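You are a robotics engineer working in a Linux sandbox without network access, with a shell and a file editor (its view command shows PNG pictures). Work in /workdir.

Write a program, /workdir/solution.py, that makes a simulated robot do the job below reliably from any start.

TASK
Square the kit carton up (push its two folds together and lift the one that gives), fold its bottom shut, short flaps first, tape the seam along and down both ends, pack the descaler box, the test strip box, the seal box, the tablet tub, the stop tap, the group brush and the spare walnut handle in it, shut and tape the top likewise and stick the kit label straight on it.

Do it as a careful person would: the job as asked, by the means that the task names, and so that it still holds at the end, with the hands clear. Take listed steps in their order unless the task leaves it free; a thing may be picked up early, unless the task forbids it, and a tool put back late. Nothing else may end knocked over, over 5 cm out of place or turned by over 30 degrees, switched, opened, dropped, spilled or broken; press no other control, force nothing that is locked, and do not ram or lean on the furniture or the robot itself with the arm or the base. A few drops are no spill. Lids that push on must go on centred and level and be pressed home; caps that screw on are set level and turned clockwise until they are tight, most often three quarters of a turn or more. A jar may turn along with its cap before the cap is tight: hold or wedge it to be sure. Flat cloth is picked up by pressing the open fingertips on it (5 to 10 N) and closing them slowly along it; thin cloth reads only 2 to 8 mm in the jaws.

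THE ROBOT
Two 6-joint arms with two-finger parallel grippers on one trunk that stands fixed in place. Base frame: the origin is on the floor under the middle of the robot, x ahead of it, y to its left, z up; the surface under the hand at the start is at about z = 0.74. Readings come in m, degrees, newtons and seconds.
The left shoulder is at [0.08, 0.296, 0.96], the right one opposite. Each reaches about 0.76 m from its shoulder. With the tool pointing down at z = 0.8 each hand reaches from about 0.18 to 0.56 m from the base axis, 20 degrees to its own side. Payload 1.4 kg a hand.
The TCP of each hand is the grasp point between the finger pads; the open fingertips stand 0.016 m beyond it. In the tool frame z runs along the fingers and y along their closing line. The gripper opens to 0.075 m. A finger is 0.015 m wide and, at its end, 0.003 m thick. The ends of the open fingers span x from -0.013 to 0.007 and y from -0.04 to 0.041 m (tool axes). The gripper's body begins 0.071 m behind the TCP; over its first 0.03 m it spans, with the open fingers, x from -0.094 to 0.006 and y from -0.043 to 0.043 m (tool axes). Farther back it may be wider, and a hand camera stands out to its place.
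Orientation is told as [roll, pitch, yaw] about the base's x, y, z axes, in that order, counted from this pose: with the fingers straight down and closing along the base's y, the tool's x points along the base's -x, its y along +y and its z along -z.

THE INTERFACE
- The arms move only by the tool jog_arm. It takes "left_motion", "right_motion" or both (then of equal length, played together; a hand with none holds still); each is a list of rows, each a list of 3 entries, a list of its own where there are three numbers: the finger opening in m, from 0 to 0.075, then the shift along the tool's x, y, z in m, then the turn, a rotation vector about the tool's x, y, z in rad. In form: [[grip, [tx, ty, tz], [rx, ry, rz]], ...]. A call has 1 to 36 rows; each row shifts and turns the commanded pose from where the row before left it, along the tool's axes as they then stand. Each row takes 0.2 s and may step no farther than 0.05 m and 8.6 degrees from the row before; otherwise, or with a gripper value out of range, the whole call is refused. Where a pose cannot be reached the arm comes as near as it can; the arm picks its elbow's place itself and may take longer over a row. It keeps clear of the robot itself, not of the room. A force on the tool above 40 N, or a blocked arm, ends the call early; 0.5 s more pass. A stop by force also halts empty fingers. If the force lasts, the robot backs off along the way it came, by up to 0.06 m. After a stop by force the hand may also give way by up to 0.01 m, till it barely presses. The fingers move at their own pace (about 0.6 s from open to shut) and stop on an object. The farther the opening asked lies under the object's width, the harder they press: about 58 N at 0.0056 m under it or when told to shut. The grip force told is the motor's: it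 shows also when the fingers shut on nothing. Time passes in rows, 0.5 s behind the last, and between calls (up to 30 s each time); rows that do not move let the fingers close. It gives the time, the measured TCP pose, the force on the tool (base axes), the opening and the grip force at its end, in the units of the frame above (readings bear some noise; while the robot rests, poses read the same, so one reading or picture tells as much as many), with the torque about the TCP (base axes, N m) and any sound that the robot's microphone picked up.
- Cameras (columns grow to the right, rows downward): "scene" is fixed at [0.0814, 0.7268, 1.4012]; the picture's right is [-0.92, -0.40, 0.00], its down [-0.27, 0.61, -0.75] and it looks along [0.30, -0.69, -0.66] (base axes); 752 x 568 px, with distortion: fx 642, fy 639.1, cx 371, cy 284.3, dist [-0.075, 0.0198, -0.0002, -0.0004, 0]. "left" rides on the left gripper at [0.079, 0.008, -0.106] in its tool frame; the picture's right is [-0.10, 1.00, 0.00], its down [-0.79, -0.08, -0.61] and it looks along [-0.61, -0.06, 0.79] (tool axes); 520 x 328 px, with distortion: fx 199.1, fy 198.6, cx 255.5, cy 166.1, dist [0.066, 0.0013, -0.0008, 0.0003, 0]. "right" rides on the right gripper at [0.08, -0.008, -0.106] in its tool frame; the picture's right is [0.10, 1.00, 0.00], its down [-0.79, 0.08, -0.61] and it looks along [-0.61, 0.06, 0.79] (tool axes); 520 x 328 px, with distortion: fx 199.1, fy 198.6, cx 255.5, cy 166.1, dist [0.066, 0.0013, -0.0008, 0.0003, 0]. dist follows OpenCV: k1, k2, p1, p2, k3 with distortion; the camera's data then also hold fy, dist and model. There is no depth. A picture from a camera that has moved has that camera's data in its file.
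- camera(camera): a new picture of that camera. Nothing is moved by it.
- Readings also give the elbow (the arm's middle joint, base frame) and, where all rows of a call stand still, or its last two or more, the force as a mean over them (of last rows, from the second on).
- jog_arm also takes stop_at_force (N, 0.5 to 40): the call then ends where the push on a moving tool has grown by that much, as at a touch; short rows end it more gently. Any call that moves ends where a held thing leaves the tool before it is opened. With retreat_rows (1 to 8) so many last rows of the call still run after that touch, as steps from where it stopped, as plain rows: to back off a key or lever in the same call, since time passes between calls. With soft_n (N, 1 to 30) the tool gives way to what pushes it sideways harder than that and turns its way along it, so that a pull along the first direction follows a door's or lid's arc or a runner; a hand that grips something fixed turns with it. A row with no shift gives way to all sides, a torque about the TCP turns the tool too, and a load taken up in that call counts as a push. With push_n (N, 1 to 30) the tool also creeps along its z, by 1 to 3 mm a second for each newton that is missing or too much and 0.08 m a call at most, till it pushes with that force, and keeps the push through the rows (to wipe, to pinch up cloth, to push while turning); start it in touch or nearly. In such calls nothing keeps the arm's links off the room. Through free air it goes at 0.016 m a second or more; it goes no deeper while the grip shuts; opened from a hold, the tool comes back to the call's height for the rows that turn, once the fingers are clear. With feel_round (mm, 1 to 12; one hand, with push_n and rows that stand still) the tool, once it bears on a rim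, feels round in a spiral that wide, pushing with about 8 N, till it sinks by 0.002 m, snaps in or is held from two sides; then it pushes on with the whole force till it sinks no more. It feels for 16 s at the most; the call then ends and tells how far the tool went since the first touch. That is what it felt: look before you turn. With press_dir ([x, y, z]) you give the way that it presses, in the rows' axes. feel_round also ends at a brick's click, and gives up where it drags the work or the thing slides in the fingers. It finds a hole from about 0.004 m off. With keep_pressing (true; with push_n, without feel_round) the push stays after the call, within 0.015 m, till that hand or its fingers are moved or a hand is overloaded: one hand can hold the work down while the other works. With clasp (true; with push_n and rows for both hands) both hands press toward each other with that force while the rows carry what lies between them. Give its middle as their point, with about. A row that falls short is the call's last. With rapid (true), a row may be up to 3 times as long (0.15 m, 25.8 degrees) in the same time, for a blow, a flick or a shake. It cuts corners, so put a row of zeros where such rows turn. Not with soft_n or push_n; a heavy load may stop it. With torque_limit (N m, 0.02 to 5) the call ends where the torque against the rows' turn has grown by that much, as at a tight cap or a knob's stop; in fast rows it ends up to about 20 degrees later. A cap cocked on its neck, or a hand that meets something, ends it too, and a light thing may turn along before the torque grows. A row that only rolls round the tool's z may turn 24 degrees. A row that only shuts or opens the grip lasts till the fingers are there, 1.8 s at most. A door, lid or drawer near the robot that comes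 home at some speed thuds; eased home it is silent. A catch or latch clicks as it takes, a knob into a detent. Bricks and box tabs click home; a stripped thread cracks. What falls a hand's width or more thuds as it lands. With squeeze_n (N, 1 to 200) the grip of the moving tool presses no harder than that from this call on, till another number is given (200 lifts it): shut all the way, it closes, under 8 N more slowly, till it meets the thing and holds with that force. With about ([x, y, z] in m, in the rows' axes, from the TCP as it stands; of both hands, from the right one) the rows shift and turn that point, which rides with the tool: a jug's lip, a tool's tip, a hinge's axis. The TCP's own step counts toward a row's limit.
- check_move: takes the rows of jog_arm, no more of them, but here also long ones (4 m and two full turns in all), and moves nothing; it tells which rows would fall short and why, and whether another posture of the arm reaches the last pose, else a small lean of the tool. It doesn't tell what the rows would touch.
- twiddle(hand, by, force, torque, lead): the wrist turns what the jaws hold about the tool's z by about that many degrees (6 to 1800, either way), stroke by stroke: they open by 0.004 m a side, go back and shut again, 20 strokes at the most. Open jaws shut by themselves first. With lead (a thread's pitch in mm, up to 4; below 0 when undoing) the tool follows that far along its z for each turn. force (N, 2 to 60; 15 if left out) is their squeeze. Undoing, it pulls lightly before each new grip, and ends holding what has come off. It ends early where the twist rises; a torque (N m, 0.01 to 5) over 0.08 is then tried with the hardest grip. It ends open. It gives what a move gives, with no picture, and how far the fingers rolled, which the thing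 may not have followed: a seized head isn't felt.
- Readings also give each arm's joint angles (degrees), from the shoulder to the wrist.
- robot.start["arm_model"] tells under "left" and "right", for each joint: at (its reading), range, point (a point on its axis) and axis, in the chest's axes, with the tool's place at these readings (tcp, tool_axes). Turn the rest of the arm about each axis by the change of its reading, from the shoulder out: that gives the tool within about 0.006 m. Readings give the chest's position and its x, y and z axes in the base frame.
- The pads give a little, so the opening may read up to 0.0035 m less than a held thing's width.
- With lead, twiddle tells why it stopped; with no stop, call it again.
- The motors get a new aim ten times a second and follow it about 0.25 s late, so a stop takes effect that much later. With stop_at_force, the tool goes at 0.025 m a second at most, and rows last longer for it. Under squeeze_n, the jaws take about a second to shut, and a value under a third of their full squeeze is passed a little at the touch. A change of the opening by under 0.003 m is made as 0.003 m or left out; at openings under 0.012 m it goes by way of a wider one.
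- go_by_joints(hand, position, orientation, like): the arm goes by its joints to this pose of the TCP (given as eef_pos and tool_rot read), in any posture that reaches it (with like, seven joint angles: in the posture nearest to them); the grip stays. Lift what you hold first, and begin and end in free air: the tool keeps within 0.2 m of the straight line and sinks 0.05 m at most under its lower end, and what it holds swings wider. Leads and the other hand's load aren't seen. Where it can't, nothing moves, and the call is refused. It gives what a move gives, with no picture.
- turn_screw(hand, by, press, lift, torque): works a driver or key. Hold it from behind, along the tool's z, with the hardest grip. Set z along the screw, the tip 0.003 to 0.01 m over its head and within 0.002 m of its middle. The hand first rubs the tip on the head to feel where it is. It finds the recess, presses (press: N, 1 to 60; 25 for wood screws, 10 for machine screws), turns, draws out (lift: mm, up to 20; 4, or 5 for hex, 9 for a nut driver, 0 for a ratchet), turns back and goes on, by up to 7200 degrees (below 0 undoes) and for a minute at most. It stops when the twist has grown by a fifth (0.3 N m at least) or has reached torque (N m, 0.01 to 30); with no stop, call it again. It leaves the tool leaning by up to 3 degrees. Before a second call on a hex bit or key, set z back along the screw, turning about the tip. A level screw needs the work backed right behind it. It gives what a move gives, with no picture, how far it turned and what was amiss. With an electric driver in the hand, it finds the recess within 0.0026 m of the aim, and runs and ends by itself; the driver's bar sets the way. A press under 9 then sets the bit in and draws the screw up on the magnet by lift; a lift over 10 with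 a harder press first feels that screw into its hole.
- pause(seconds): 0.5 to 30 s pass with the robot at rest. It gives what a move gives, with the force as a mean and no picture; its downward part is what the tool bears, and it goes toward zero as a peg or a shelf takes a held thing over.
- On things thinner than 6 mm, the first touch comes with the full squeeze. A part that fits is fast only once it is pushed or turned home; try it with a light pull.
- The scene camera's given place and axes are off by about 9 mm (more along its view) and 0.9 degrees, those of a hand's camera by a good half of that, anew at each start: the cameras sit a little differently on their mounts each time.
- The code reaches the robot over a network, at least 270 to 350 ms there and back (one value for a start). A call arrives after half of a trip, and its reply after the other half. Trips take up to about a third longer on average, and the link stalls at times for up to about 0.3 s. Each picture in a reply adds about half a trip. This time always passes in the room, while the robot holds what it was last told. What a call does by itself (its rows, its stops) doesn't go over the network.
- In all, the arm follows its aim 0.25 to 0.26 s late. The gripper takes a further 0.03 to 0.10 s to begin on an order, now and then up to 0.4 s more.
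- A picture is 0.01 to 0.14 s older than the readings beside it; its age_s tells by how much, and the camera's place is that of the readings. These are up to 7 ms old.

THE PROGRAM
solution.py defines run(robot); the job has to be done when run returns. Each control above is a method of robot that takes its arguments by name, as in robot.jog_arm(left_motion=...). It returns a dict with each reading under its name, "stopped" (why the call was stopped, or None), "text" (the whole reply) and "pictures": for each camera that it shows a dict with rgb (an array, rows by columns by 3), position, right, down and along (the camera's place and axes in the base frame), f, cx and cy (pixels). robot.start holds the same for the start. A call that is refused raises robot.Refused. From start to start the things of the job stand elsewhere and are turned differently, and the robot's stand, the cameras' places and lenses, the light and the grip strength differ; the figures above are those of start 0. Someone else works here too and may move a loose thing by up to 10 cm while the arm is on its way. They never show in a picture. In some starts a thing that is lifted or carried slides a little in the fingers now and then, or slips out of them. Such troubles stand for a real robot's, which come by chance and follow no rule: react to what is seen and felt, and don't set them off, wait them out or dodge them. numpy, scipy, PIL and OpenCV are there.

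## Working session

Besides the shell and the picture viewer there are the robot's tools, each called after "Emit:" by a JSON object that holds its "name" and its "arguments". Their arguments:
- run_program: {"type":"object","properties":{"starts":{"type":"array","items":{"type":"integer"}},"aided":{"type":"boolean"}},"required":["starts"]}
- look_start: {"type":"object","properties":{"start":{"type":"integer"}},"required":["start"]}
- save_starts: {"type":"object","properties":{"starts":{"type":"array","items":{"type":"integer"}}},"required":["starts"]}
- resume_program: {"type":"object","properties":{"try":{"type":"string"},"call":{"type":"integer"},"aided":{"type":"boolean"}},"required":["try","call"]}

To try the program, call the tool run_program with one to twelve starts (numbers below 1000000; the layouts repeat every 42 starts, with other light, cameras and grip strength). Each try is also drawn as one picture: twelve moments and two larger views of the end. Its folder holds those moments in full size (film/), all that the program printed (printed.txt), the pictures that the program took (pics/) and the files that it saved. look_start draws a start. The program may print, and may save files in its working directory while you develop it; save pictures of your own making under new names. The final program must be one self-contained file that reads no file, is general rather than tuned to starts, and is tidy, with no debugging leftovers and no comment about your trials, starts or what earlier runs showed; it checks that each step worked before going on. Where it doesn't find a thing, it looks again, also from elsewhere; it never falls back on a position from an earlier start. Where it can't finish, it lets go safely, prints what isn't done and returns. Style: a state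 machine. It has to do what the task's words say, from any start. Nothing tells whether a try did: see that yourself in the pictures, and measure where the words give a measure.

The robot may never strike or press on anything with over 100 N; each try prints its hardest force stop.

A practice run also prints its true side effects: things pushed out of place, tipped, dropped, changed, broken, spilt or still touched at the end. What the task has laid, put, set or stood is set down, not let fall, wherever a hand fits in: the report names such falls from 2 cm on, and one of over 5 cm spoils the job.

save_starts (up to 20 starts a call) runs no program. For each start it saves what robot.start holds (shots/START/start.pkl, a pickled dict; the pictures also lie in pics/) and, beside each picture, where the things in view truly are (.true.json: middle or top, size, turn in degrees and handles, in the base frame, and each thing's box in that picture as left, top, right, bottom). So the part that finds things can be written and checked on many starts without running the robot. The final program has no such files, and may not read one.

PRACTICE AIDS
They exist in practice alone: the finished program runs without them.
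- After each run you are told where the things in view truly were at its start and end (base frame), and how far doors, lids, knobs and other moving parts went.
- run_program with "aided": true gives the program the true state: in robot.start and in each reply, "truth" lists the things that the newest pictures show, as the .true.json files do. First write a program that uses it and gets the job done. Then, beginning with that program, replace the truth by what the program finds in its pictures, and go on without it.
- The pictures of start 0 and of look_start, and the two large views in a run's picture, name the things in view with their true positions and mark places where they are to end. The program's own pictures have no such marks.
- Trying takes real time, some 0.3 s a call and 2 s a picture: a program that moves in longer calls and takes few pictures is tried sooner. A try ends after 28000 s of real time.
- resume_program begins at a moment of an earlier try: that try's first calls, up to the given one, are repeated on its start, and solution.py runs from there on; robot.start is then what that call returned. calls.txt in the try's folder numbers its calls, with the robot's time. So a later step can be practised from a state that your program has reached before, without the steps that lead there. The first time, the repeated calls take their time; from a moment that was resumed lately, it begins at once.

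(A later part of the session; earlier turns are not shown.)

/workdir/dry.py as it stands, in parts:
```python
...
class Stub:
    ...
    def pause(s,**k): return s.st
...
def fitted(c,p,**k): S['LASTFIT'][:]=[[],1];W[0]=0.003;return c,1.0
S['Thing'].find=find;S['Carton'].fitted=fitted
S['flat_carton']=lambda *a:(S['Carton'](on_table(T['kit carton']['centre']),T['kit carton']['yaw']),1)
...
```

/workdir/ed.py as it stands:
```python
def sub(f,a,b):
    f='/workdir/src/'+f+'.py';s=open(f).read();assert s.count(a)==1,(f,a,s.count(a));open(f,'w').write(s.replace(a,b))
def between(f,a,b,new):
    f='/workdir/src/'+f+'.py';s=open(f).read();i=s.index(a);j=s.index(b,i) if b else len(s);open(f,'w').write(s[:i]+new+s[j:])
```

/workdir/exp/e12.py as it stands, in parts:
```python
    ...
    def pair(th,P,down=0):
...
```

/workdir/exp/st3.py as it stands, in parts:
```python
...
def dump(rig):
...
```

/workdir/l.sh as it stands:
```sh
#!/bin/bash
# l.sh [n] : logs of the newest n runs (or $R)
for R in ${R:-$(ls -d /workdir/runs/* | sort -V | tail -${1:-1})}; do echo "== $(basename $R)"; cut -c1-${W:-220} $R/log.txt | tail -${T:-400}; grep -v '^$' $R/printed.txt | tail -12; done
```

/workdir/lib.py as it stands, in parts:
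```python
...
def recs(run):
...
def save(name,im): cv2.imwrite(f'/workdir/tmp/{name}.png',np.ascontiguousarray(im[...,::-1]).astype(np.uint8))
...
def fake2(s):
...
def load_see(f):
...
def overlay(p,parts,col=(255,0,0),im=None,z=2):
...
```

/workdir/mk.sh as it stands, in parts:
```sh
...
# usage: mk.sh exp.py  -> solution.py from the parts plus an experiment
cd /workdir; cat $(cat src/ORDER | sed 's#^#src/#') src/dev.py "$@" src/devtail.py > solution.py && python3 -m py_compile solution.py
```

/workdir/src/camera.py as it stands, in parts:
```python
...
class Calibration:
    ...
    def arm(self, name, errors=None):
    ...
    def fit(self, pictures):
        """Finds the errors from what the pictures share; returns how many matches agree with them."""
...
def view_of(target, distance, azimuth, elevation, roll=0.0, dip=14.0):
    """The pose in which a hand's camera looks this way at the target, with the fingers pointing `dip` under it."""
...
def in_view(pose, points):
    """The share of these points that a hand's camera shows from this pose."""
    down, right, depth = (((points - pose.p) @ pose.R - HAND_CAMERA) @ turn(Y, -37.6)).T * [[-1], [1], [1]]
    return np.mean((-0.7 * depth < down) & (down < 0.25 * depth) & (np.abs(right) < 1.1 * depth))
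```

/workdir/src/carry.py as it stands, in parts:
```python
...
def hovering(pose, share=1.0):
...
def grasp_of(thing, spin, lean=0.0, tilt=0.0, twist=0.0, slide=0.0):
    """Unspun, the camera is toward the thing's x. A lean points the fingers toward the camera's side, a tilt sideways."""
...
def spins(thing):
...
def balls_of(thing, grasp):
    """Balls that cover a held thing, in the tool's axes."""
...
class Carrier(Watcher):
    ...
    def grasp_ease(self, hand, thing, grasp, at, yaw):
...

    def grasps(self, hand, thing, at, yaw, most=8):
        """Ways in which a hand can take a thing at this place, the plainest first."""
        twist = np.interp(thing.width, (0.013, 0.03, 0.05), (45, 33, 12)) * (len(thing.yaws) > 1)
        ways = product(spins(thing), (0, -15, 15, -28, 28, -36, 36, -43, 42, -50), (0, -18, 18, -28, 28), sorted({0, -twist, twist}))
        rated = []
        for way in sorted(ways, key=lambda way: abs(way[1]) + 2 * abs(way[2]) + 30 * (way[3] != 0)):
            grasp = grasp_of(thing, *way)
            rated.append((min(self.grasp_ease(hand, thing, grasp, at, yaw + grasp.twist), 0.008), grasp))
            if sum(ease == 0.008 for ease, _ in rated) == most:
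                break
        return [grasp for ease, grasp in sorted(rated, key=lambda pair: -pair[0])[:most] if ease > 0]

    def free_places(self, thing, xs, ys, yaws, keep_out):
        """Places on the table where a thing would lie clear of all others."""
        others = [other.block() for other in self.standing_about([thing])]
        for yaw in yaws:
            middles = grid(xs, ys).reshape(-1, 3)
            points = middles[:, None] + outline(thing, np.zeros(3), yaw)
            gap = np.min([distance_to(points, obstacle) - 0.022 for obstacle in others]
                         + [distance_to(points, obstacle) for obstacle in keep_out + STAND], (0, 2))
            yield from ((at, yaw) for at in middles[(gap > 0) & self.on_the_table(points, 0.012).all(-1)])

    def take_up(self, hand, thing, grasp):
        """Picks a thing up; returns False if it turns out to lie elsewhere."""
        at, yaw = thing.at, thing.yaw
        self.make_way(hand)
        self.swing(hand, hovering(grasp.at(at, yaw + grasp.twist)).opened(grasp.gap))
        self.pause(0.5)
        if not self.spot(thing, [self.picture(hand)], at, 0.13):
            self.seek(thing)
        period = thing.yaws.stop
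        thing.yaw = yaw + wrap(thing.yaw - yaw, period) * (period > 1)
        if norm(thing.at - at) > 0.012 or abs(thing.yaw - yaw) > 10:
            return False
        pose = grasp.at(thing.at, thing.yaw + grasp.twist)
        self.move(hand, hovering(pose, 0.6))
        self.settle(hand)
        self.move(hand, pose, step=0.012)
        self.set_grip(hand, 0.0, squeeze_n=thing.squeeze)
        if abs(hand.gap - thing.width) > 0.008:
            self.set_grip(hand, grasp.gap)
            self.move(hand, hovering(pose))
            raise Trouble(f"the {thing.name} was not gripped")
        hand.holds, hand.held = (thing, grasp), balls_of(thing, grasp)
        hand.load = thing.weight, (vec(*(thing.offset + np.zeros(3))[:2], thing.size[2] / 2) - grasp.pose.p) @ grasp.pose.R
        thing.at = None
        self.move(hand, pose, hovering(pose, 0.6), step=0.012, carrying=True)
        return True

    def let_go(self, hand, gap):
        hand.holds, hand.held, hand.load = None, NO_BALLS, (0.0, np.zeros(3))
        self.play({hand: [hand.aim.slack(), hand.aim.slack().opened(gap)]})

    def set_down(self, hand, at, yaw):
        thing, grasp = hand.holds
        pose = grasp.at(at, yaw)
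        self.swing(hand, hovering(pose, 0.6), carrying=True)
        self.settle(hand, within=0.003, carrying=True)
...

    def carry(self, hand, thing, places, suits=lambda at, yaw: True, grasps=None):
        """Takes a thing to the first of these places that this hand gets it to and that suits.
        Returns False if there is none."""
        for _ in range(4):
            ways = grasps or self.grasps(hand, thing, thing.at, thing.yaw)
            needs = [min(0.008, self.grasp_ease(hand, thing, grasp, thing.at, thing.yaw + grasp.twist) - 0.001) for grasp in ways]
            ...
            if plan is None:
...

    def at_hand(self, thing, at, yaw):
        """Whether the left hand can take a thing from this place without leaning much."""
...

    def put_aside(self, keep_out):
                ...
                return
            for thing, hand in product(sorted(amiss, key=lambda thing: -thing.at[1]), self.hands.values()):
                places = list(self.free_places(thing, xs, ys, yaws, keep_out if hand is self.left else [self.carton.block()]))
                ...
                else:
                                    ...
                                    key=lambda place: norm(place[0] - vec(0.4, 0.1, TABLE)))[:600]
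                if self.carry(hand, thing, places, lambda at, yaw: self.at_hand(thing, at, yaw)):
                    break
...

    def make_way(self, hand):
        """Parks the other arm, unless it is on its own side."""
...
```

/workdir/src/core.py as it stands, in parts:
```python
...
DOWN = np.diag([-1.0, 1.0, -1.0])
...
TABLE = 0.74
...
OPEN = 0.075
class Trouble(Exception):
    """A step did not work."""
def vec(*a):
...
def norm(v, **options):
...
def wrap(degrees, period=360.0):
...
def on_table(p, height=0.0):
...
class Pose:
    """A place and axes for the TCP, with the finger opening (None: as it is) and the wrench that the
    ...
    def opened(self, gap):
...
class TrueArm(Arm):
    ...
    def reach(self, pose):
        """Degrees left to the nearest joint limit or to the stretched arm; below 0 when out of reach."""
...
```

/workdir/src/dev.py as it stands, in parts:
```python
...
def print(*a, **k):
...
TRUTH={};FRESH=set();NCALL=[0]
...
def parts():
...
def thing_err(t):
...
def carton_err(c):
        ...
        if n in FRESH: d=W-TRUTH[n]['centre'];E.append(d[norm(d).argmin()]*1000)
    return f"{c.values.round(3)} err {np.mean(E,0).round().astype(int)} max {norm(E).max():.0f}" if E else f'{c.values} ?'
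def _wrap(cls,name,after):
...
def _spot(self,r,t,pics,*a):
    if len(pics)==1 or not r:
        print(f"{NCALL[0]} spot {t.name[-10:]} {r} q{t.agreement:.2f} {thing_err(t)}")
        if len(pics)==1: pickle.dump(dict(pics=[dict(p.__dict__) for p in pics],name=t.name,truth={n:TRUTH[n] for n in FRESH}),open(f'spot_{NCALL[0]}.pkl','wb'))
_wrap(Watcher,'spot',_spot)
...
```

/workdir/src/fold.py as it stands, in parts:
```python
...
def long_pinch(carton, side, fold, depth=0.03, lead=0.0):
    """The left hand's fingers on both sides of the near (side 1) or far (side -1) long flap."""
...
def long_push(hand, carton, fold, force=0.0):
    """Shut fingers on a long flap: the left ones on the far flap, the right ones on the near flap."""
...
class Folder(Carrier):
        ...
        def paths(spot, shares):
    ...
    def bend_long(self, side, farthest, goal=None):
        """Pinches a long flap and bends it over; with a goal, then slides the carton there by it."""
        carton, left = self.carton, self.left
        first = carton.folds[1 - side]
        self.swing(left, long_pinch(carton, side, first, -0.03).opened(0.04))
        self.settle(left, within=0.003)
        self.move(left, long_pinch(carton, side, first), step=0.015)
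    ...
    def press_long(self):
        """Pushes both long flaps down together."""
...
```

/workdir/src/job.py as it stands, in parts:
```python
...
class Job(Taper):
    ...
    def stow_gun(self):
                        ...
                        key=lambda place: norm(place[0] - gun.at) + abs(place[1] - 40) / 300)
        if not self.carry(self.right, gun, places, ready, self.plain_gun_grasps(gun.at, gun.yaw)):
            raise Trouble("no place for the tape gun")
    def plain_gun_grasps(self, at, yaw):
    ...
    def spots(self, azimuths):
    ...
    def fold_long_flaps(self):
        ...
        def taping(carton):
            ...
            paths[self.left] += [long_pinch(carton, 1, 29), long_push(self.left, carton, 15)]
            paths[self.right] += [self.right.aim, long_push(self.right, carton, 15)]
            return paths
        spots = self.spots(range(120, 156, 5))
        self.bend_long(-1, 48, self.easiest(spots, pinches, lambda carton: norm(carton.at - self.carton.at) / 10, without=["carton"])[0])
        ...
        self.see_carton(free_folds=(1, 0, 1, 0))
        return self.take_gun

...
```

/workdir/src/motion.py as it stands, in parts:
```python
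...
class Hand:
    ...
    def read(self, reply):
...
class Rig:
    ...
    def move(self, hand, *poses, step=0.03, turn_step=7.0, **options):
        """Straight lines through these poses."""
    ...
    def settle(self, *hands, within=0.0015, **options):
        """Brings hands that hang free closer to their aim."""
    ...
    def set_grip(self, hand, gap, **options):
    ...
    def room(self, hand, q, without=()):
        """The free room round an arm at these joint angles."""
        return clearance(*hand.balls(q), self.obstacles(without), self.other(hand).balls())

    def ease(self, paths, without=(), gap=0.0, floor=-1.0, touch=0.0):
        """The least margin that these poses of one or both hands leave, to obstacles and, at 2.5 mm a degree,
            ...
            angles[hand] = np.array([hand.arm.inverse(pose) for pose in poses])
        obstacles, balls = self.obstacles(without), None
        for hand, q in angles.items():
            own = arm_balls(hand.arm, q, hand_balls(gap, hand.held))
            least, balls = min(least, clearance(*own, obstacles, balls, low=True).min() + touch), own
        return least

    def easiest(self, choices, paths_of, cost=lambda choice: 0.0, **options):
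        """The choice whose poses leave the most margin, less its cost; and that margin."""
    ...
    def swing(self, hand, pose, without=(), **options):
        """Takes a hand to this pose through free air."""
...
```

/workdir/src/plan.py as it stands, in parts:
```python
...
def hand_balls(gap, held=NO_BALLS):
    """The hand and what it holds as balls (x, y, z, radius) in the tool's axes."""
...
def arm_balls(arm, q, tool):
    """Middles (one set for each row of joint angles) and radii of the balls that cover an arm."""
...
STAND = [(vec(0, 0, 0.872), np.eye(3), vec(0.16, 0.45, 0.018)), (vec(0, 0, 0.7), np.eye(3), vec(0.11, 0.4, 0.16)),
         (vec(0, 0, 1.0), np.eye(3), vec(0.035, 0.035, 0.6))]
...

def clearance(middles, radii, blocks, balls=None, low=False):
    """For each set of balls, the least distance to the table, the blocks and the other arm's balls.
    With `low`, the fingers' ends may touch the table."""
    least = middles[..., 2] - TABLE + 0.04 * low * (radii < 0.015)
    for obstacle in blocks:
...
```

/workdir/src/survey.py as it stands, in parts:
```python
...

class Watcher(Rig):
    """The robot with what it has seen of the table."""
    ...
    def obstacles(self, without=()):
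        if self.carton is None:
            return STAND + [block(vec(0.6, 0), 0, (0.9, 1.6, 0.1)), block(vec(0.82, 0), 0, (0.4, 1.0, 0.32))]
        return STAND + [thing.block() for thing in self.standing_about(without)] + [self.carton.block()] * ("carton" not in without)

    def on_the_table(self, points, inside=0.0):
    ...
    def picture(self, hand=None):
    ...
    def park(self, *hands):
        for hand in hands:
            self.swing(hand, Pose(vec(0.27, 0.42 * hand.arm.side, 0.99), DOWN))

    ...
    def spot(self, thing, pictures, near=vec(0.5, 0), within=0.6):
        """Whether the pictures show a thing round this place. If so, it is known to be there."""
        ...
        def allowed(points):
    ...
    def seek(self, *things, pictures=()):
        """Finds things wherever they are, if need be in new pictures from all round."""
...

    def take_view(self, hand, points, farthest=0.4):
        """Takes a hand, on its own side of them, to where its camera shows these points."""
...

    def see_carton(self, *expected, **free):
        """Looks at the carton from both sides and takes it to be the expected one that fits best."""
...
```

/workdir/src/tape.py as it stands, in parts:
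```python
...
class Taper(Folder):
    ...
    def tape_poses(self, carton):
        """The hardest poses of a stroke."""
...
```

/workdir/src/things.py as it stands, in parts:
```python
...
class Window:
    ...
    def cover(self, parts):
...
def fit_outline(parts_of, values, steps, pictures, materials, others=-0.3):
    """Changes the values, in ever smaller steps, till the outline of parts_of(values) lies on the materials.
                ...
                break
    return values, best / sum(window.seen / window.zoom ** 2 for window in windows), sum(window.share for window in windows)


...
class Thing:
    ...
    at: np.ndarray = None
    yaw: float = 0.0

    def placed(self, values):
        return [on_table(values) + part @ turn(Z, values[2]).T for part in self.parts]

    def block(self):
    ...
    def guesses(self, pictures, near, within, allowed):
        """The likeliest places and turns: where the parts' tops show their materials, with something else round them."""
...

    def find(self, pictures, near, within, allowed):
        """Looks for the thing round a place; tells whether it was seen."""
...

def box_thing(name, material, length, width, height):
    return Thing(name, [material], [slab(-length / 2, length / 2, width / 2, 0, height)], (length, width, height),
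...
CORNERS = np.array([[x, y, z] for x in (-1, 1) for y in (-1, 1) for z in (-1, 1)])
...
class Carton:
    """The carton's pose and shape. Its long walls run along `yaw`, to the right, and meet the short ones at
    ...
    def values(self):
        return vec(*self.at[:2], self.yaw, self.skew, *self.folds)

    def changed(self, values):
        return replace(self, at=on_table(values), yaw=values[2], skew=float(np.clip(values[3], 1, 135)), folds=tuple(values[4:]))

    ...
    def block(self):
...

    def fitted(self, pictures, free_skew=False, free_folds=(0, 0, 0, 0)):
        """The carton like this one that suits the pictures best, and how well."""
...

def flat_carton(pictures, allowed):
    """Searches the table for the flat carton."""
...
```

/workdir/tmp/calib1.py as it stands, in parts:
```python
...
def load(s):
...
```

Emit:
{"name": "resume_program", "arguments": {"try": "072_start14", "call": 347, "aided": true}}

```text
start 14: the program ran to its end; ended at 914 s after 108 calls; force stops 0; side effects: none; picture: runs/073_start14/film.png
truly, at the start (base frame, m): kit carton middle [0.415, -0.025, 0.742], turned -90.0 degrees; descaler box middle [0.626, 0.173, 0.757], turned 66.0 degrees; kit carton inside top [0.37, -0.025, 0.828], turned -90.0 degrees; test strip box middle [0.344, 0.323, 0.751], turned -66.0 degrees; seal box middle [0.538, 0.19, 0.753], turned -97.0 degrees; tablet tub middle [0.43, 0.33, 0.759], turned 130.0 degrees; stop tap middle [0.59, 0.268, 0.758], turned 49.0 degrees; group brush middle [0.644, 0.07, 0.755], turned -170.0 degrees; spare walnut handle middle [0.637, -0.099, 0.754], turned 162.0 degrees; kit label middle [0.645, -0.25, 0.815], turned -90.0 degrees; kit carton back bottom flap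 middle [0.321, -0.195, 0.752], turned to 0.0 degrees (shut 90.0, open 0.0); kit carton front bottom flap middle [0.321, -0.025, 0.742], turned to 0.0 degrees (shut 90.0, open 0.0); kit carton left bottom flap middle [0.325, 0.01, 0.749], turned to 0.0 degrees (shut 90.0, open 0.0); kit carton right bottom flap middle [0.325, -0.23, 0.745], turned to -0.0 degrees (shut 90.0, open 0.0); kit carton back wall middle [0.415, -0.195, 0.752], turned to 178.0 degrees (shut 90.0, open 0.0); kit carton left wall middle [0.415, 0.01, 0.749], turned to 2.0 degrees (shut 90.0, open 0.0)
truly, at the end (base frame, m): kit carton middle [0.432, -0.06, 0.876], turned -16.0 degrees; descaler box middle [0.519, 0.381, 0.757], turned -89.0 degrees; kit carton inside top [0.456, 0.023, 0.921], turned -16.0 degrees; test strip box middle [0.364, 0.499, 0.751], turned -180.0 degrees; seal box middle [0.455, 0.486, 0.753], turned 1.0 degrees; tablet tub middle [0.275, 0.483, 0.76], turned -50.0 degrees; stop tap middle [0.59, 0.268, 0.758], turned 49.0 degrees; group brush middle [0.331, 0.419, 0.755], turned 177.0 degrees; spare walnut handle middle [0.259, 0.319, 0.754], turned -90.0 degrees; kit label middle [0.645, -0.25, 0.815], turned -90.0 degrees; blue tape gun middle [0.494, -0.491, 0.769], turned 40.0 degrees; kit carton left wall middle [0.341, 0.057, 0.876], turned to 88.7 degrees (shut 90.0, open 0.0); kit carton back wall middle [0.483, 0.106, 0.876], turned to 91.3 degrees (shut 90.0, open 0.0); kit carton left bottom flap middle [0.382, 0.044, 0.925], turned to 88.3 degrees (shut 90.0, open 0.0); kit carton back bottom flap middle [0.475, 0.076, 0.958], turned to 44.8 degrees (shut 90.0, open 0.0); kit carton front bottom flap middle [0.441, -0.029, 0.955], turned to 49.4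 degrees (shut 90.0, open 0.0)
truly, parts that move: kit carton back bottom flap turns from 90 (shut) to 0 (open) degrees: 0 at the start, -1.4 to 83.2 on the way, 44.8 at the end; kit carton front bottom flap turns from 90 (shut) to 0 (open) degrees: 0 at the start, -0.9 to 90.3 on the way, 49.4 at the end; kit carton left bottom flap turns from 90 (shut) to 0 (open) degrees: 0 at the start, -0.7 to 151.8 on the way, 88.3 at the end; kit carton right bottom flap turns from 90 (shut) to 0 (open) degrees: -0 at the start, -0.4 to 149.1 on the way, 88 at the end; kit carton back wall turns from 90 (shut) to 0 (open) degrees: 178 at the start, 45 to 178 on the way, 91.3 at the end; kit carton left wall turns from 90 (shut) to 0 (open) degrees: 2 at the start, 2 to 135 on the way, 88.7 at the end; kit carton right wall turns from 90 (shut) to 0 (open) degrees: 2 at the start, 2 to 135 on the way, 88.7 at the end; kit carton left top flap turns from 90 (shut) to 0 (open) degrees: 0 at the start, 0 to 2.7 on the way, 1.3 at the end
```

```bash
cd /workdir; W=170 ./l.sh 1
```

```text
== 073_start14
== 347 666s fold_long_flaps
359 686s bend_long  C[0.293, -0.036, 0.876] y-50 t90 th=90 bb=24 lb=86 rb=85 
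365 SEE q0.94 n3 [  0.357   0.022 -48.86   90.      0.     73.     26.4    91.   ] err [-3  2  1] max 5 C[0.293, -0.036, 0.876] y-50 t90 th=90 bb=24 lb=86 rb=85 
!! ['left hand out of reach, approached as far as the arm can: row 1 (row 1: the arm would meet the other arm; short by 0.006 m and 1.0 degrees)']
379 718s bend_long  C[0.43, -0.075, 0.876] y-24 t90 th=90 bb=23 fb=18 lb=86 rb=85 
385 SEE q0.93 n3 [  0.465   0.005 -23.89   90.     22.6    73.      7.44   91.   ] err [0 1 1] max 2 C[0.43, -0.075, 0.876] y-24 t90 th=90 bb=23 fb=18 lb=86 rb=85 
394 748s press_long  C[0.435, -0.083, 0.876] y-21 t90 th=89 bb=45 fb=50 lb=88 rb=88 
400 SEE q0.91 n3 [  0.466  -0.    -21.28   90.     62.12   73.     12.44   91.   ] err [-1  2  1] max 4 C[0.435, -0.083, 0.876] y-21 t90 th=89 bb=45 fb=50 lb=88 rb=88 
== 400 756s take_gun
404 spot tape gun True q0.78 4,2,-1
404 took False r z[ 0.1  0.  -1. ] tw0 gap60
== 404 768s take_gun
407 spot tape gun True q0.77 3,3,0
407 took False r z[ 0.1  0.  -1. ] tw0 gap60
== 407 776s take_gun
410 spot tape gun True q0.81 3,1,-0
410 took False r z[ 0.1  0.  -1. ] tw0 gap60
== 410 784s take_gun
413 spot tape gun True q0.74 3,3,-0
413 took False r z[ 0.1  0.  -1. ] tw0 gap60
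== 413 793s take_gun
416 spot tape gun True q0.81 3,1,-0
416 took False r z[ 0.1  0.  -1. ] tw0 gap60
== 416 801s take_gun
419 spot tape gun True q0.74 3,3,0
419 took False r z[ 0.1  0.  -1. ] tw0 gap60
== 419 810s take_gun
422 spot tape gun True q0.81 3,1,-0
422 took False r z[ 0.1  0.  -1. ] tw0 gap60
== 422 819s take_gun
425 spot tape gun True q0.74 3,3,-0
425 took False r z[ 0.1  0.  -1. ] tw0 gap60
== 425 827s take_gun
428 spot tape gun True q0.81 3,1,0
428 took False r z[ 0.1  0.  -1. ] tw0 gap60
== 428 836s take_gun
431 spot tape gun True q0.75 3,3,0
431 took False r z[ 0.1  0.  -1. ] tw0 gap60
== 431 844s take_gun
434 spot tape gun True q0.80 3,1,0
434 took False r z[ 0.1  0.  -1. ] tw0 gap60
== 434 853s take_gun
437 spot tape gun True q0.74 2,2,0
437 took False r z[ 0.1  0.  -1. ] tw0 gap60
== 437 861s take_gun
440 spot tape gun True q0.81 3,0,-0
440 took False r z[ 0.1  0.  -1. ] tw0 gap60
== 440 870s take_gun
443 spot tape gun True q0.73 3,2,0
443 took False r z[ 0.1  0.  -1. ] tw0 gap60
== 443 879s take_gun
446 spot tape gun True q0.81 3,0,-0
446 took False r z[ 0.1  0.  -1. ] tw0 gap60
!! reach 450 right 35 36 -50.0 [ 0.594 -0.05   0.974] None
```

```bash
cd /workdir && cat > tmp/a.py <<'E'
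exec(open('/workdir/lib.py').read())
for r in recs('runs/073_start14'):
    if 400<=r['n']<=412:
        print(r['n'],r['state']['right'][0],[(t['centre'],t.get('handles'),t['yaw']) for t in r.get('truth',[]) if 'gun' in t['name']])
import types
M=sys.modules['sol']=types.ModuleType('sol');M.__dict__.update(globals())
for f in sorted(glob.glob('runs/073_start14/state_40*')):
    d=pickle.load(open(f,'rb'))[0];print(f,d['gun'].at,d['gun'].yaw,d['gun'].yaws)
d=load_see('runs/073_start14/see_400.pkl')
save('o',np.vstack([overlay(p,d['got'].parts(),z=1)[:260,:520] if p.name!='scene' else overlay(p,d['got'].parts(),z=1)[100:400,100:620] for p in d['pics']]))
E
python3 tmp/a.py
```

```text
400 [ 0.366 -0.165  1.048] []
401 [ 0.366 -0.165  1.048] []
402 [ 0.458 -0.549  0.84 ] [([0.494, -0.491, 0.769], [[0.434, -0.564, 0.769]], 40.0)]
403 [ 0.458 -0.548  0.84 ] [([0.494, -0.491, 0.769], [[0.434, -0.564, 0.769]], 40.0)]
404 [ 0.458 -0.548  0.84 ] [([0.494, -0.491, 0.769], [[0.434, -0.564, 0.769]], 40.0)]
405 [ 0.421 -0.574  0.839] [([0.494, -0.491, 0.769], [[0.434, -0.564, 0.769]], 40.0)]
406 [ 0.421 -0.574  0.839] [([0.494, -0.491, 0.769], [[0.434, -0.564, 0.769]], 40.0)]
407 [ 0.421 -0.574  0.839] [([0.494, -0.491, 0.769], [[0.434, -0.564, 0.769]], 40.0)]
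408 [ 0.454 -0.548  0.838] [([0.494, -0.491, 0.769], [[0.434, -0.564, 0.769]], 40.0)]
409 [ 0.455 -0.547  0.837] [([0.494, -0.491, 0.769], [[0.434, -0.564, 0.769]], 40.0)]
410 [ 0.455 -0.547  0.837] [([0.494, -0.491, 0.769], [[0.434, -0.564, 0.769]], 40.0)]
411 [ 0.42  -0.575  0.839] [([0.494, -0.491, 0.769], [[0.434, -0.564, 0.769]], 40.0)]
412 [ 0.42  -0.575  0.838] [([0.494, -0.491, 0.769], [[0.434, -0.564, 0.769]], 40.0)]
runs/073_start14/state_400_take_gun.pkl [ 0.44 -0.56  0.74] 40 range(0, 360, 15)
runs/073_start14/state_404_take_gun.pkl [ 0.438 -0.562  0.74 ] 219.29967426710095 range(0, 360, 15)
runs/073_start14/state_407_take_gun.pkl [ 0.437 -0.561  0.74 ] 40.325732899022796 range(0, 360, 15)
```

View /workdir/tmp/o.png

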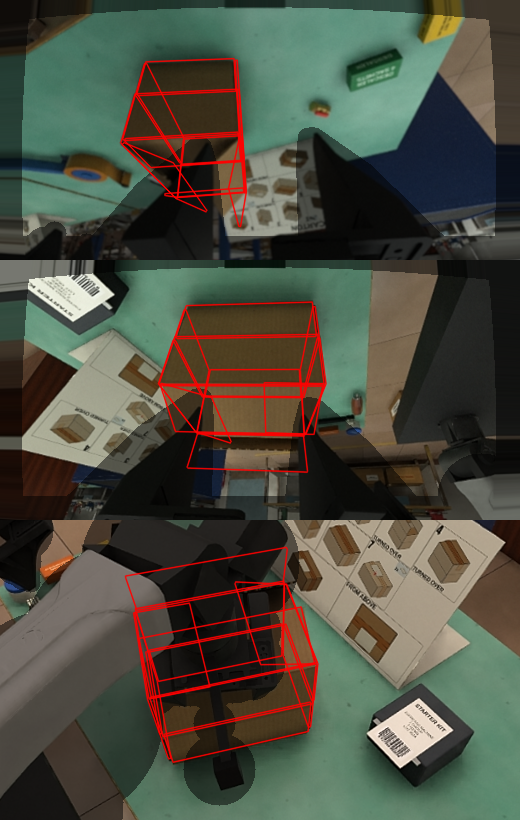

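```bash
cd /workdir && python3 - <<'E'
from ed import *
sub('camera','(down < 0.25 * depth)','(down < 0.1 * depth)')
between('things','    def find(self','def box_thing','''    def fit(self, pictures, guess):
        steps = (0.004, 0.004, min(6.0, 0.5 / self.size[0]) * (len(self.yaws) > 1))
        return fit_outline(self.placed, guess, steps, pictures, self.materials, self.others)

    def find(self, pictures, near, within, allowed):
        """Looks for the thing round a place; tells whether it was seen."""
        fits = [self.fit(pictures, guess) for guess in self.guesses(pictures, near, within, allowed)]
        values, self.agreement, views = max(fits, key=lambda fit: fit[1] * min(fit[2], 1))
        if self.agreement < 0.33 or views < 0.6 or not allowed(on_table(values)):
            return False
        self.at, self.yaw = on_table(values), wrap(values[2])
        return True

    def confirm(self, picture):
        """Whether a close picture shows the thing about where it is known to be; if so, the place is made exact."""
        values, self.agreement, views = self.fit([picture], vec(*self.at[:2], self.yaw))
        if self.agreement < 0.45 or views < 0.2 or norm(on_table(values) - self.at) > 0.012 or abs(values[2] - self.yaw) > 12:
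            return False
        self.at, self.yaw = on_table(values), values[2]
        return True


''')
between('things','    def fitted(self','def flat_carton','''    def fitted(self, pictures, free_skew=False):
        """The carton like this one that suits the pictures best, and how well."""
        values, agreement, views = fit_outline(lambda values: self.changed(values).parts(), self.values,
                                               (0.008, 0.008, 3.0, 6.0 * free_skew), pictures, ["cardboard", "tape"], others=-0.6)
        return self.changed(values), agreement * min(views, 1.0)


''')
sub('things','self.yaw, self.skew, *self.folds)','self.yaw, self.skew)')
sub('things',', folds=tuple(values[4:]))',')')
sub('things','''    yaw: float = 0.0

    def placed''','''    yaw: float = 0.0
    misses: int = 0

    def placed''')
sub('things','''    return values, best / sum(window.seen / window.zoom ** 2 for window in windows), sum(window.share for window in windows)
''','') if 0 else None
sub('camera','''    return values, best / sum(window.seen / window.zoom ** 2 for window in windows), sum(window.share for window in windows)''',
'''    seen = [float(np.vdot(window.cover(parts_of(values)), window.shown)) for window in windows]
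    return (values, best / sum(max(now, window.seen) / window.zoom ** 2 for now, window in zip(seen, windows)),
            sum(window.share for window in windows))''')
between('survey','    def take_view(self','    def see_carton','''    def take_view(self, hand, points, farthest=0.4, aside=0.12):
        """Takes a hand, so far to its own side of them, to where its camera shows these points."""
        s, middle = hand.arm.side, (points.min(0) + points.max(0)) / 2
        poses = {choice: view_of(middle + s * choice[0] * Y, farthest - choice[1], -s * choice[2], choice[3], dip=choice[4])
                 for choice in product((0.0, 0.12), (0, 0.05, 0.1), range(-45, 91, 15), (38, 50, 62, 74), (14, 24))}
        choices = [choice for choice, pose in poses.items() if s * (pose.p - middle)[1] > aside]
        choice, _ = self.easiest(choices, lambda choice: {hand: [poses[choice]]}, gap=OPEN, cost=lambda choice:
                                 0.05 * (1 - in_view(poses[choice], points)) + choice[1] / 20 + abs(choice[3] - 62) / 4000)
        self.swing(hand, poses[choice].opened(OPEN))

    def look_for(self, hand, thing):
        """Looks for a thing round the place where it was, and then everywhere."""
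        self.take_view(hand, thing.block()[0] + CORNERS * vec(0.1, 0.1, 0), 0.34, aside=-1.0)
        self.pause(0.5)
        if not self.spot(thing, [self.picture(hand), self.picture()], thing.at, 0.13):
            self.seek(thing)

''')
sub('motion','''        obstacles, balls = self.obstacles(without), None
        for hand, q in angles.items():
            own = arm_balls(hand.arm, q, hand_balls(gap, hand.held))
            least, balls = min(least, clearance(*own, obstacles, balls, low=True).min() + touch), own
''','''        obstacles, balls = [(middle, axes, half - touch) for middle, axes, half in self.obstacles(without)], None
        for hand, q in angles.items():
            own = arm_balls(hand.arm, q, hand_balls(gap, hand.held))
            least, balls = min(least, clearance(*own, STAND + obstacles, balls, low=True, sunk=touch).min()), own
''')
sub('motion','''        return STAND

''','''        return []

''')
sub('motion','self.obstacles(without), self.other','STAND + self.obstacles(without), self.other')
sub('survey','return STAND + [block(vec(0.6','return [block(vec(0.6')
sub('survey','return STAND + [thing.block()','return [thing.block()')
sub('plan','balls=None, low=False):','balls=None, low=False, sunk=0.0):')
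sub('plan','''    With `low`, the fingers' ends may touch the table."""
    least = middles[..., 2] - TABLE + 0.04''','''    With `low`, the fingers' ends may touch the table, which counts as `sunk` lower."""
    least = middles[..., 2] - TABLE + sunk + 0.04''')
between('carry','    def take_up(self','    def let_go','''    def take_up(self, hand, thing, grasp):
        """Picks a thing up; returns False if it turns out to lie elsewhere or the grip fails."""
        at, yaw = thing.at, thing.yaw
        above = lambda share=1.0: hovering(grasp.at(thing.at, thing.yaw + grasp.twist), share).opened(grasp.gap)
        self.make_way(hand)
        self.swing(hand, above())
        self.pause(0.5)
        if not thing.confirm(self.picture(hand)):
            self.look_for(hand, thing)
            thing.yaw = yaw + wrap(thing.yaw - yaw, thing.yaws.stop) * (len(thing.yaws) > 1)
            if norm(thing.at - at) > 0.012 or abs(thing.yaw - yaw) > 12:
                return False
            self.swing(hand, above())
        at, pose = thing.at, above(0.0).opened(None)
        self.move(hand, above(0.6))
        self.settle(hand)
        self.move(hand, pose, step=0.012)
        gripped = lambda: abs(hand.gap - thing.width) < 0.008
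        if norm(hand.pose.p - pose.p) < 0.008:
            self.set_grip(hand, 0.0, squeeze_n=thing.squeeze)
        if gripped():
            hand.load = thing.weight, (vec(*(thing.offset + np.zeros(3))[:2], thing.size[2] / 2) - grasp.pose.p) @ grasp.pose.R
            self.move(hand, pose, pose + 0.012 * Z, step=0.004)
        if not gripped():
            self.move(hand, pose, step=0.006)
            self.let_go(hand, grasp.gap)
            self.move(hand, hovering(pose))
            thing.misses += 1
            self.look_for(hand, thing)
            return False
        hand.holds, hand.held, thing.at = (thing, grasp), balls_of(thing, grasp), None
        self.move(hand, hovering(pose, 0.6), step=0.012, carrying=True)
        return True

''')
between('carry','    def grasps(self','    def free_places','''    def grasps(self, hand, thing, at, yaw, tilts=(0,), most=8):
        """Ways in which a hand can take a thing at this place, the plainest first."""
        twist = np.interp(thing.width, (0.013, 0.03, 0.05), (45, 33, 12)) * (len(thing.yaws) > 1)
        ways = product(spins(thing), (0, -15, 15, -28, 28, -36, 36, -43, 42, -50), tilts, sorted({0, -twist, twist}))
        rated = []
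        for way in sorted(ways, key=lambda way: abs(way[1]) + 2 * abs(way[2]) + 30 * (way[3] != 0)):
            grasp = grasp_of(thing, *way)
            rated.append((min(self.grasp_ease(hand, thing, grasp, at, yaw + grasp.twist), 0.008), grasp))
            if sum(ease == 0.008 for ease, _ in rated) == most:
                break
        return [grasp for ease, grasp in sorted(rated, key=lambda pair: -pair[0])[:most] if ease > 0]

''')
between('carry','    def carry(self','    def at_hand','''    def carry(self, hand, thing, places, ways, suits=lambda at, yaw: True):
        """Takes a thing, by one of the grasps that ways() gives, to the first of these places that the hand
        gets it to and that suits. Returns False if there is none."""
        for _ in range(5):
            grasps = ways()
            grasps = grasps[thing.misses % max(len(grasps), 1):]
            needs = [min(0.008, self.grasp_ease(hand, thing, grasp, thing.at, thing.yaw + grasp.twist) - 0.001) for grasp in grasps]
            plans = ((grasp, at, yaw) for at, yaw in places for grasp, need in zip(grasps, needs)
                     if self.grasp_ease(hand, thing, grasp, at, yaw) > need)
            plan = next((plan for plan in plans if suits(*plan[1:])), None)
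            if plan is None:
                return False
            if self.take_up(hand, thing, plan[0]):
                self.set_down(hand, *plan[1:])
                thing.misses = 0
                return True
        raise Trouble(f"the {thing.name} could not be picked up")

''')
sub('carry','''            for thing, hand in product(sorted(amiss, key=lambda thing: -thing.at[1]), self.hands.values()):''',
'''            for tilts, thing, hand in product(((0,), (-10, 10), (-18, 18, -28, 28)), sorted(amiss, key=lambda thing: -thing.at[1]),
                                              self.hands.values()):
                ways = lambda: self.grasps(hand, thing, thing.at, thing.yaw, tilts)
                if not ways():
                    continue''')
sub('carry','self.carry(hand, thing, places, lambda','self.carry(hand, thing, places, ways, lambda')
sub('job','places, ready, self.plain_gun_grasps(gun.at, gun.yaw))','places, lambda: self.plain_gun_grasps(gun.at, gun.yaw), ready)')
sub('fold','''        first = carton.folds[1 - side]
''','''        first = carton.folds[1 - side]
        self.make_way(left)
''')
between('job','        spots = self.spots(range(120, 156','        return self.take_gun','''        spots = self.spots(range(120, 151, 5))
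        self.bend_long(-1, 48, self.easiest(spots, pinches, lambda carton: norm(carton.at - self.carton.at) / 10, without=["carton"])[0])
        self.see_carton()
        self.bend_long(1, 52, self.easiest(spots, taping, lambda carton: carton.at[0] / 5, without=["carton"])[0])
        self.see_carton()
        self.press_long()
        self.see_carton(self.carton, replace(self.carton, folds=(10.0, 80.0, 10.0, 80.0)))
''')
sub('job','paths[self.right] += [self.right.aim,','paths[self.right] += [parked(self.right),')
sub('survey','''            self.swing(hand, Pose(vec(0.27, 0.42 * hand.arm.side, 0.99), DOWN))''','''            self.swing(hand, parked(hand))''')
sub('survey','class Watcher(Rig):','''def parked(hand):
    return Pose(vec(0.27, 0.42 * hand.arm.side, 0.99), DOWN)


class Watcher(Rig):''')
sub('dev',"{c.values.round(3)} err","{c.values.round(3)} f{c.folds[0]:.0f} err")
open('src/dev.py','a').write('''
def _confirm(t,r,p):
    print(f"{NCALL[0]} conf {t.name[-10:]} {r} q{t.agreement:.2f} {thing_err(t)}")
    if not r: pickle.dump(dict(pics=[dict(p.__dict__)],name=t.name,at=(t.at,t.yaw),truth={n:TRUTH[n] for n in FRESH}),open(f'conf_{NCALL[0]}.pkl','wb'))
_wrap(Thing,'confirm',_confirm)
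''')
sub('dev',"if len(pics)==1 or not r:","if len(pics)<=2 or not r:")
sub('dev',"if len(pics)==1: pickle","if len(pics)<=2: pickle")
E
sed -i "s/^S\['Thing'\].find=find;/S['Thing'].find=find;S['Thing'].confirm=find;/" dry.py
cat > tmp/a.py <<'E'
exec(open('/workdir/lib.py').read())
J=fake2(14);J.items=[];J.gun.at=None
def taping(carton):
    self=J;paths = self.tape_poses(carton)
    paths[self.left] += [long_pinch(carton, 1, 29), long_push(self.left, carton, 15)]
    paths[self.right] += [parked(self.right), long_push(self.right, carton, 15)]
    return paths
for shut in (False,True):
    J.carton=Carton(on_table((.4,0)),-50,90.,True,shut=shut)
    for k in (5,10,20):
        c,e=J.easiest(J.spots(range(120,151,5)),taping,lambda c:c.at[0]/k,without=['carton']);print(k,c.values,e)
    P=taping(c)
    for h in P: print([(int(h.arm.reach(p)),int(J.ease({h:[p]},['carton'])*1000)) for p in P[h]])
E
python3 tmp/a.py; cat tmp/r3.py | head -40
```

```text
exec(open('lib.py').read())
def tu(s,h,t,g): s.log+=f' {h.name[0]}{t.name.split()[-2 if "box" in t.name else -1][:3]}'+('*' if g.twist else '')+('/' if abs(g.pose.R[2,1])>.1 else '');h.holds=(t,g);t.at=None;return True
def sd(s,h,at,yaw): t=h.holds[0];t.at,t.yaw=at,yaw
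Job.take_up=tu;Job.set_down=sd;Job.make_way=lambda *a:0;M=[]
for s in range(20):
    J=fake2(s);J.log='';t0=time.time()
    try: J.plan_bench();J.clear()
    except Trouble as e: J.log+=' !! '+str(e)
    print(s,J.bench and J.bench.values[:3],J.log,f'{time.time()-t0:.0f}s',flush=True);im=draw(J,getattr(J,'keep_out',()));cv2.putText(im,str(s),(5,20),0,.6,(0,0,0),2);M.append(im)
save('a',np.vstack([np.hstack(M[i:i+4]) for i in range(0,20,4)]))Traceback (most recent call last):
  File "<stdin>", line 44, in <module>
  File "/workdir/ed.py", line 2, in sub
    f='/workdir/src/'+f+'.py';s=open(f).read();assert s.count(a)==1,(f,a,s.count(a));open(f,'w').write(s.replace(a,b))
                                                      ^^^^^^^^^^^^^
AssertionError: ('/workdir/src/camera.py', '    return values, best / sum(window.seen / window.zoom ** 2 for window in windows), sum(window.share for window in windows)', 0)
Traceback (most recent call last):
  File "/workdir/tmp/a.py", line 11, in <module>
    c,e=J.easiest(J.spots(range(120,151,5)),taping,lambda c:c.at[0]/k,without=['carton']);print(k,c.values,e)
        ~~~~~~~~~^^^^^^^^^^^^^^^^^^^^^^^^^^^^^^^^^^^^^^^^^^^^^^^^^^^^^^^^^^^^^^^^^^^^^^^^
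  File "<string>", line 170, in easiest
  File "/workdir/tmp/a.py", line 6, in taping
    paths[self.right] += [parked(self.right), long_push(self.right, carton, 15)]
                          ^^^^^^
NameError: name 'parked' is not defined
```

```bash
cd /workdir && ls -t /tmp/bash_jobs.*/ | head -3; ls /tmp/bash_jobs.*/$(ls -t /tmp/bash_jobs.*/ | sed -n 2p); cat > ed.py <<'E'
import glob
def _find(f,a):
    for g in ['/workdir/src/'+f+'.py']+glob.glob('/workdir/src/*.py'):
        s=open(g).read()
        if a in s: return g,s
    print('NOT FOUND',f,a[:70]);return None,None
def sub(f,a,b):
    g,s=_find(f,a)
    if g and s.count(a)>1: print('MANY',g,a[:70])
    elif g: open(g,'w').write(s.replace(a,b))
def between(f,a,b,new):
    g,s=_find(f,a)
    if not g: return
    i=s.index(a)
    if b and b not in s[i:]: return print('END NOT FOUND',g,b)
    open(g,'w').write(s[:i]+new+(s[s.index(b,i):] if b else ''))
E
grep -n "def fit_outline\|def view_of\|def in_view\|^# ----" src/*.py; git status 2>/dev/null | head -3; tail -5 src/camera.py; head -5 src/things.py
```

```text
fc371bfd48c9
fc371bfd48c9
src/camera.py:1:# ---------------------------------------------------------------- cameras and their calibration
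src/camera.py:146:def view_of(target, distance, azimuth, elevation, roll=0.0, dip=14.0):
src/camera.py:153:def in_view(pose, points):
src/carry.py:1:# ---------------------------------------------------------------- carrying things
src/core.py:11:# ---------------------------------------------------------------- geometry
src/core.py:127:# ---------------------------------------------------------------- arm kinematics
src/fold.py:1:# ---------------------------------------------------------------- squaring, turning and folding the carton
src/job.py:1:# ---------------------------------------------------------------- the job, state by state
src/motion.py:1:# ---------------------------------------------------------------- moving the arms
src/plan.py:1:# ---------------------------------------------------------------- ways through free air
src/survey.py:1:# ---------------------------------------------------------------- looking
src/tape.py:1:# ---------------------------------------------------------------- taping
src/things.py:1:# ---------------------------------------------------------------- finding things in pictures
src/things.py:96:def fit_outline(parts_of, values, steps, pictures, materials, others=-0.3):
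src/things.py:240:# ---------------------------------------------------------------- the carton
    """The share of these points that a hand's camera shows from this pose."""
    down, right, depth = (((points - pose.p) @ pose.R - HAND_CAMERA) @ turn(Y, -37.6)).T * [[-1], [1], [1]]
    return np.mean((-0.7 * depth < down) & (down < 0.1 * depth) & (np.abs(right) < 1.1 * depth))


# ---------------------------------------------------------------- finding things in pictures

# Tones of the materials as log red/green, log blue/green and log green, less those of the table.
TONES = {"table": [(0, 0, 0), (-0.02, -0.01, -0.6), (0.1, 0.03, 0.1)],
         "green": [(-0.3, -0.26, -0.3), (-0.5, -0.36, -0.9), (-0.15, -0.17, -0.2)],
```

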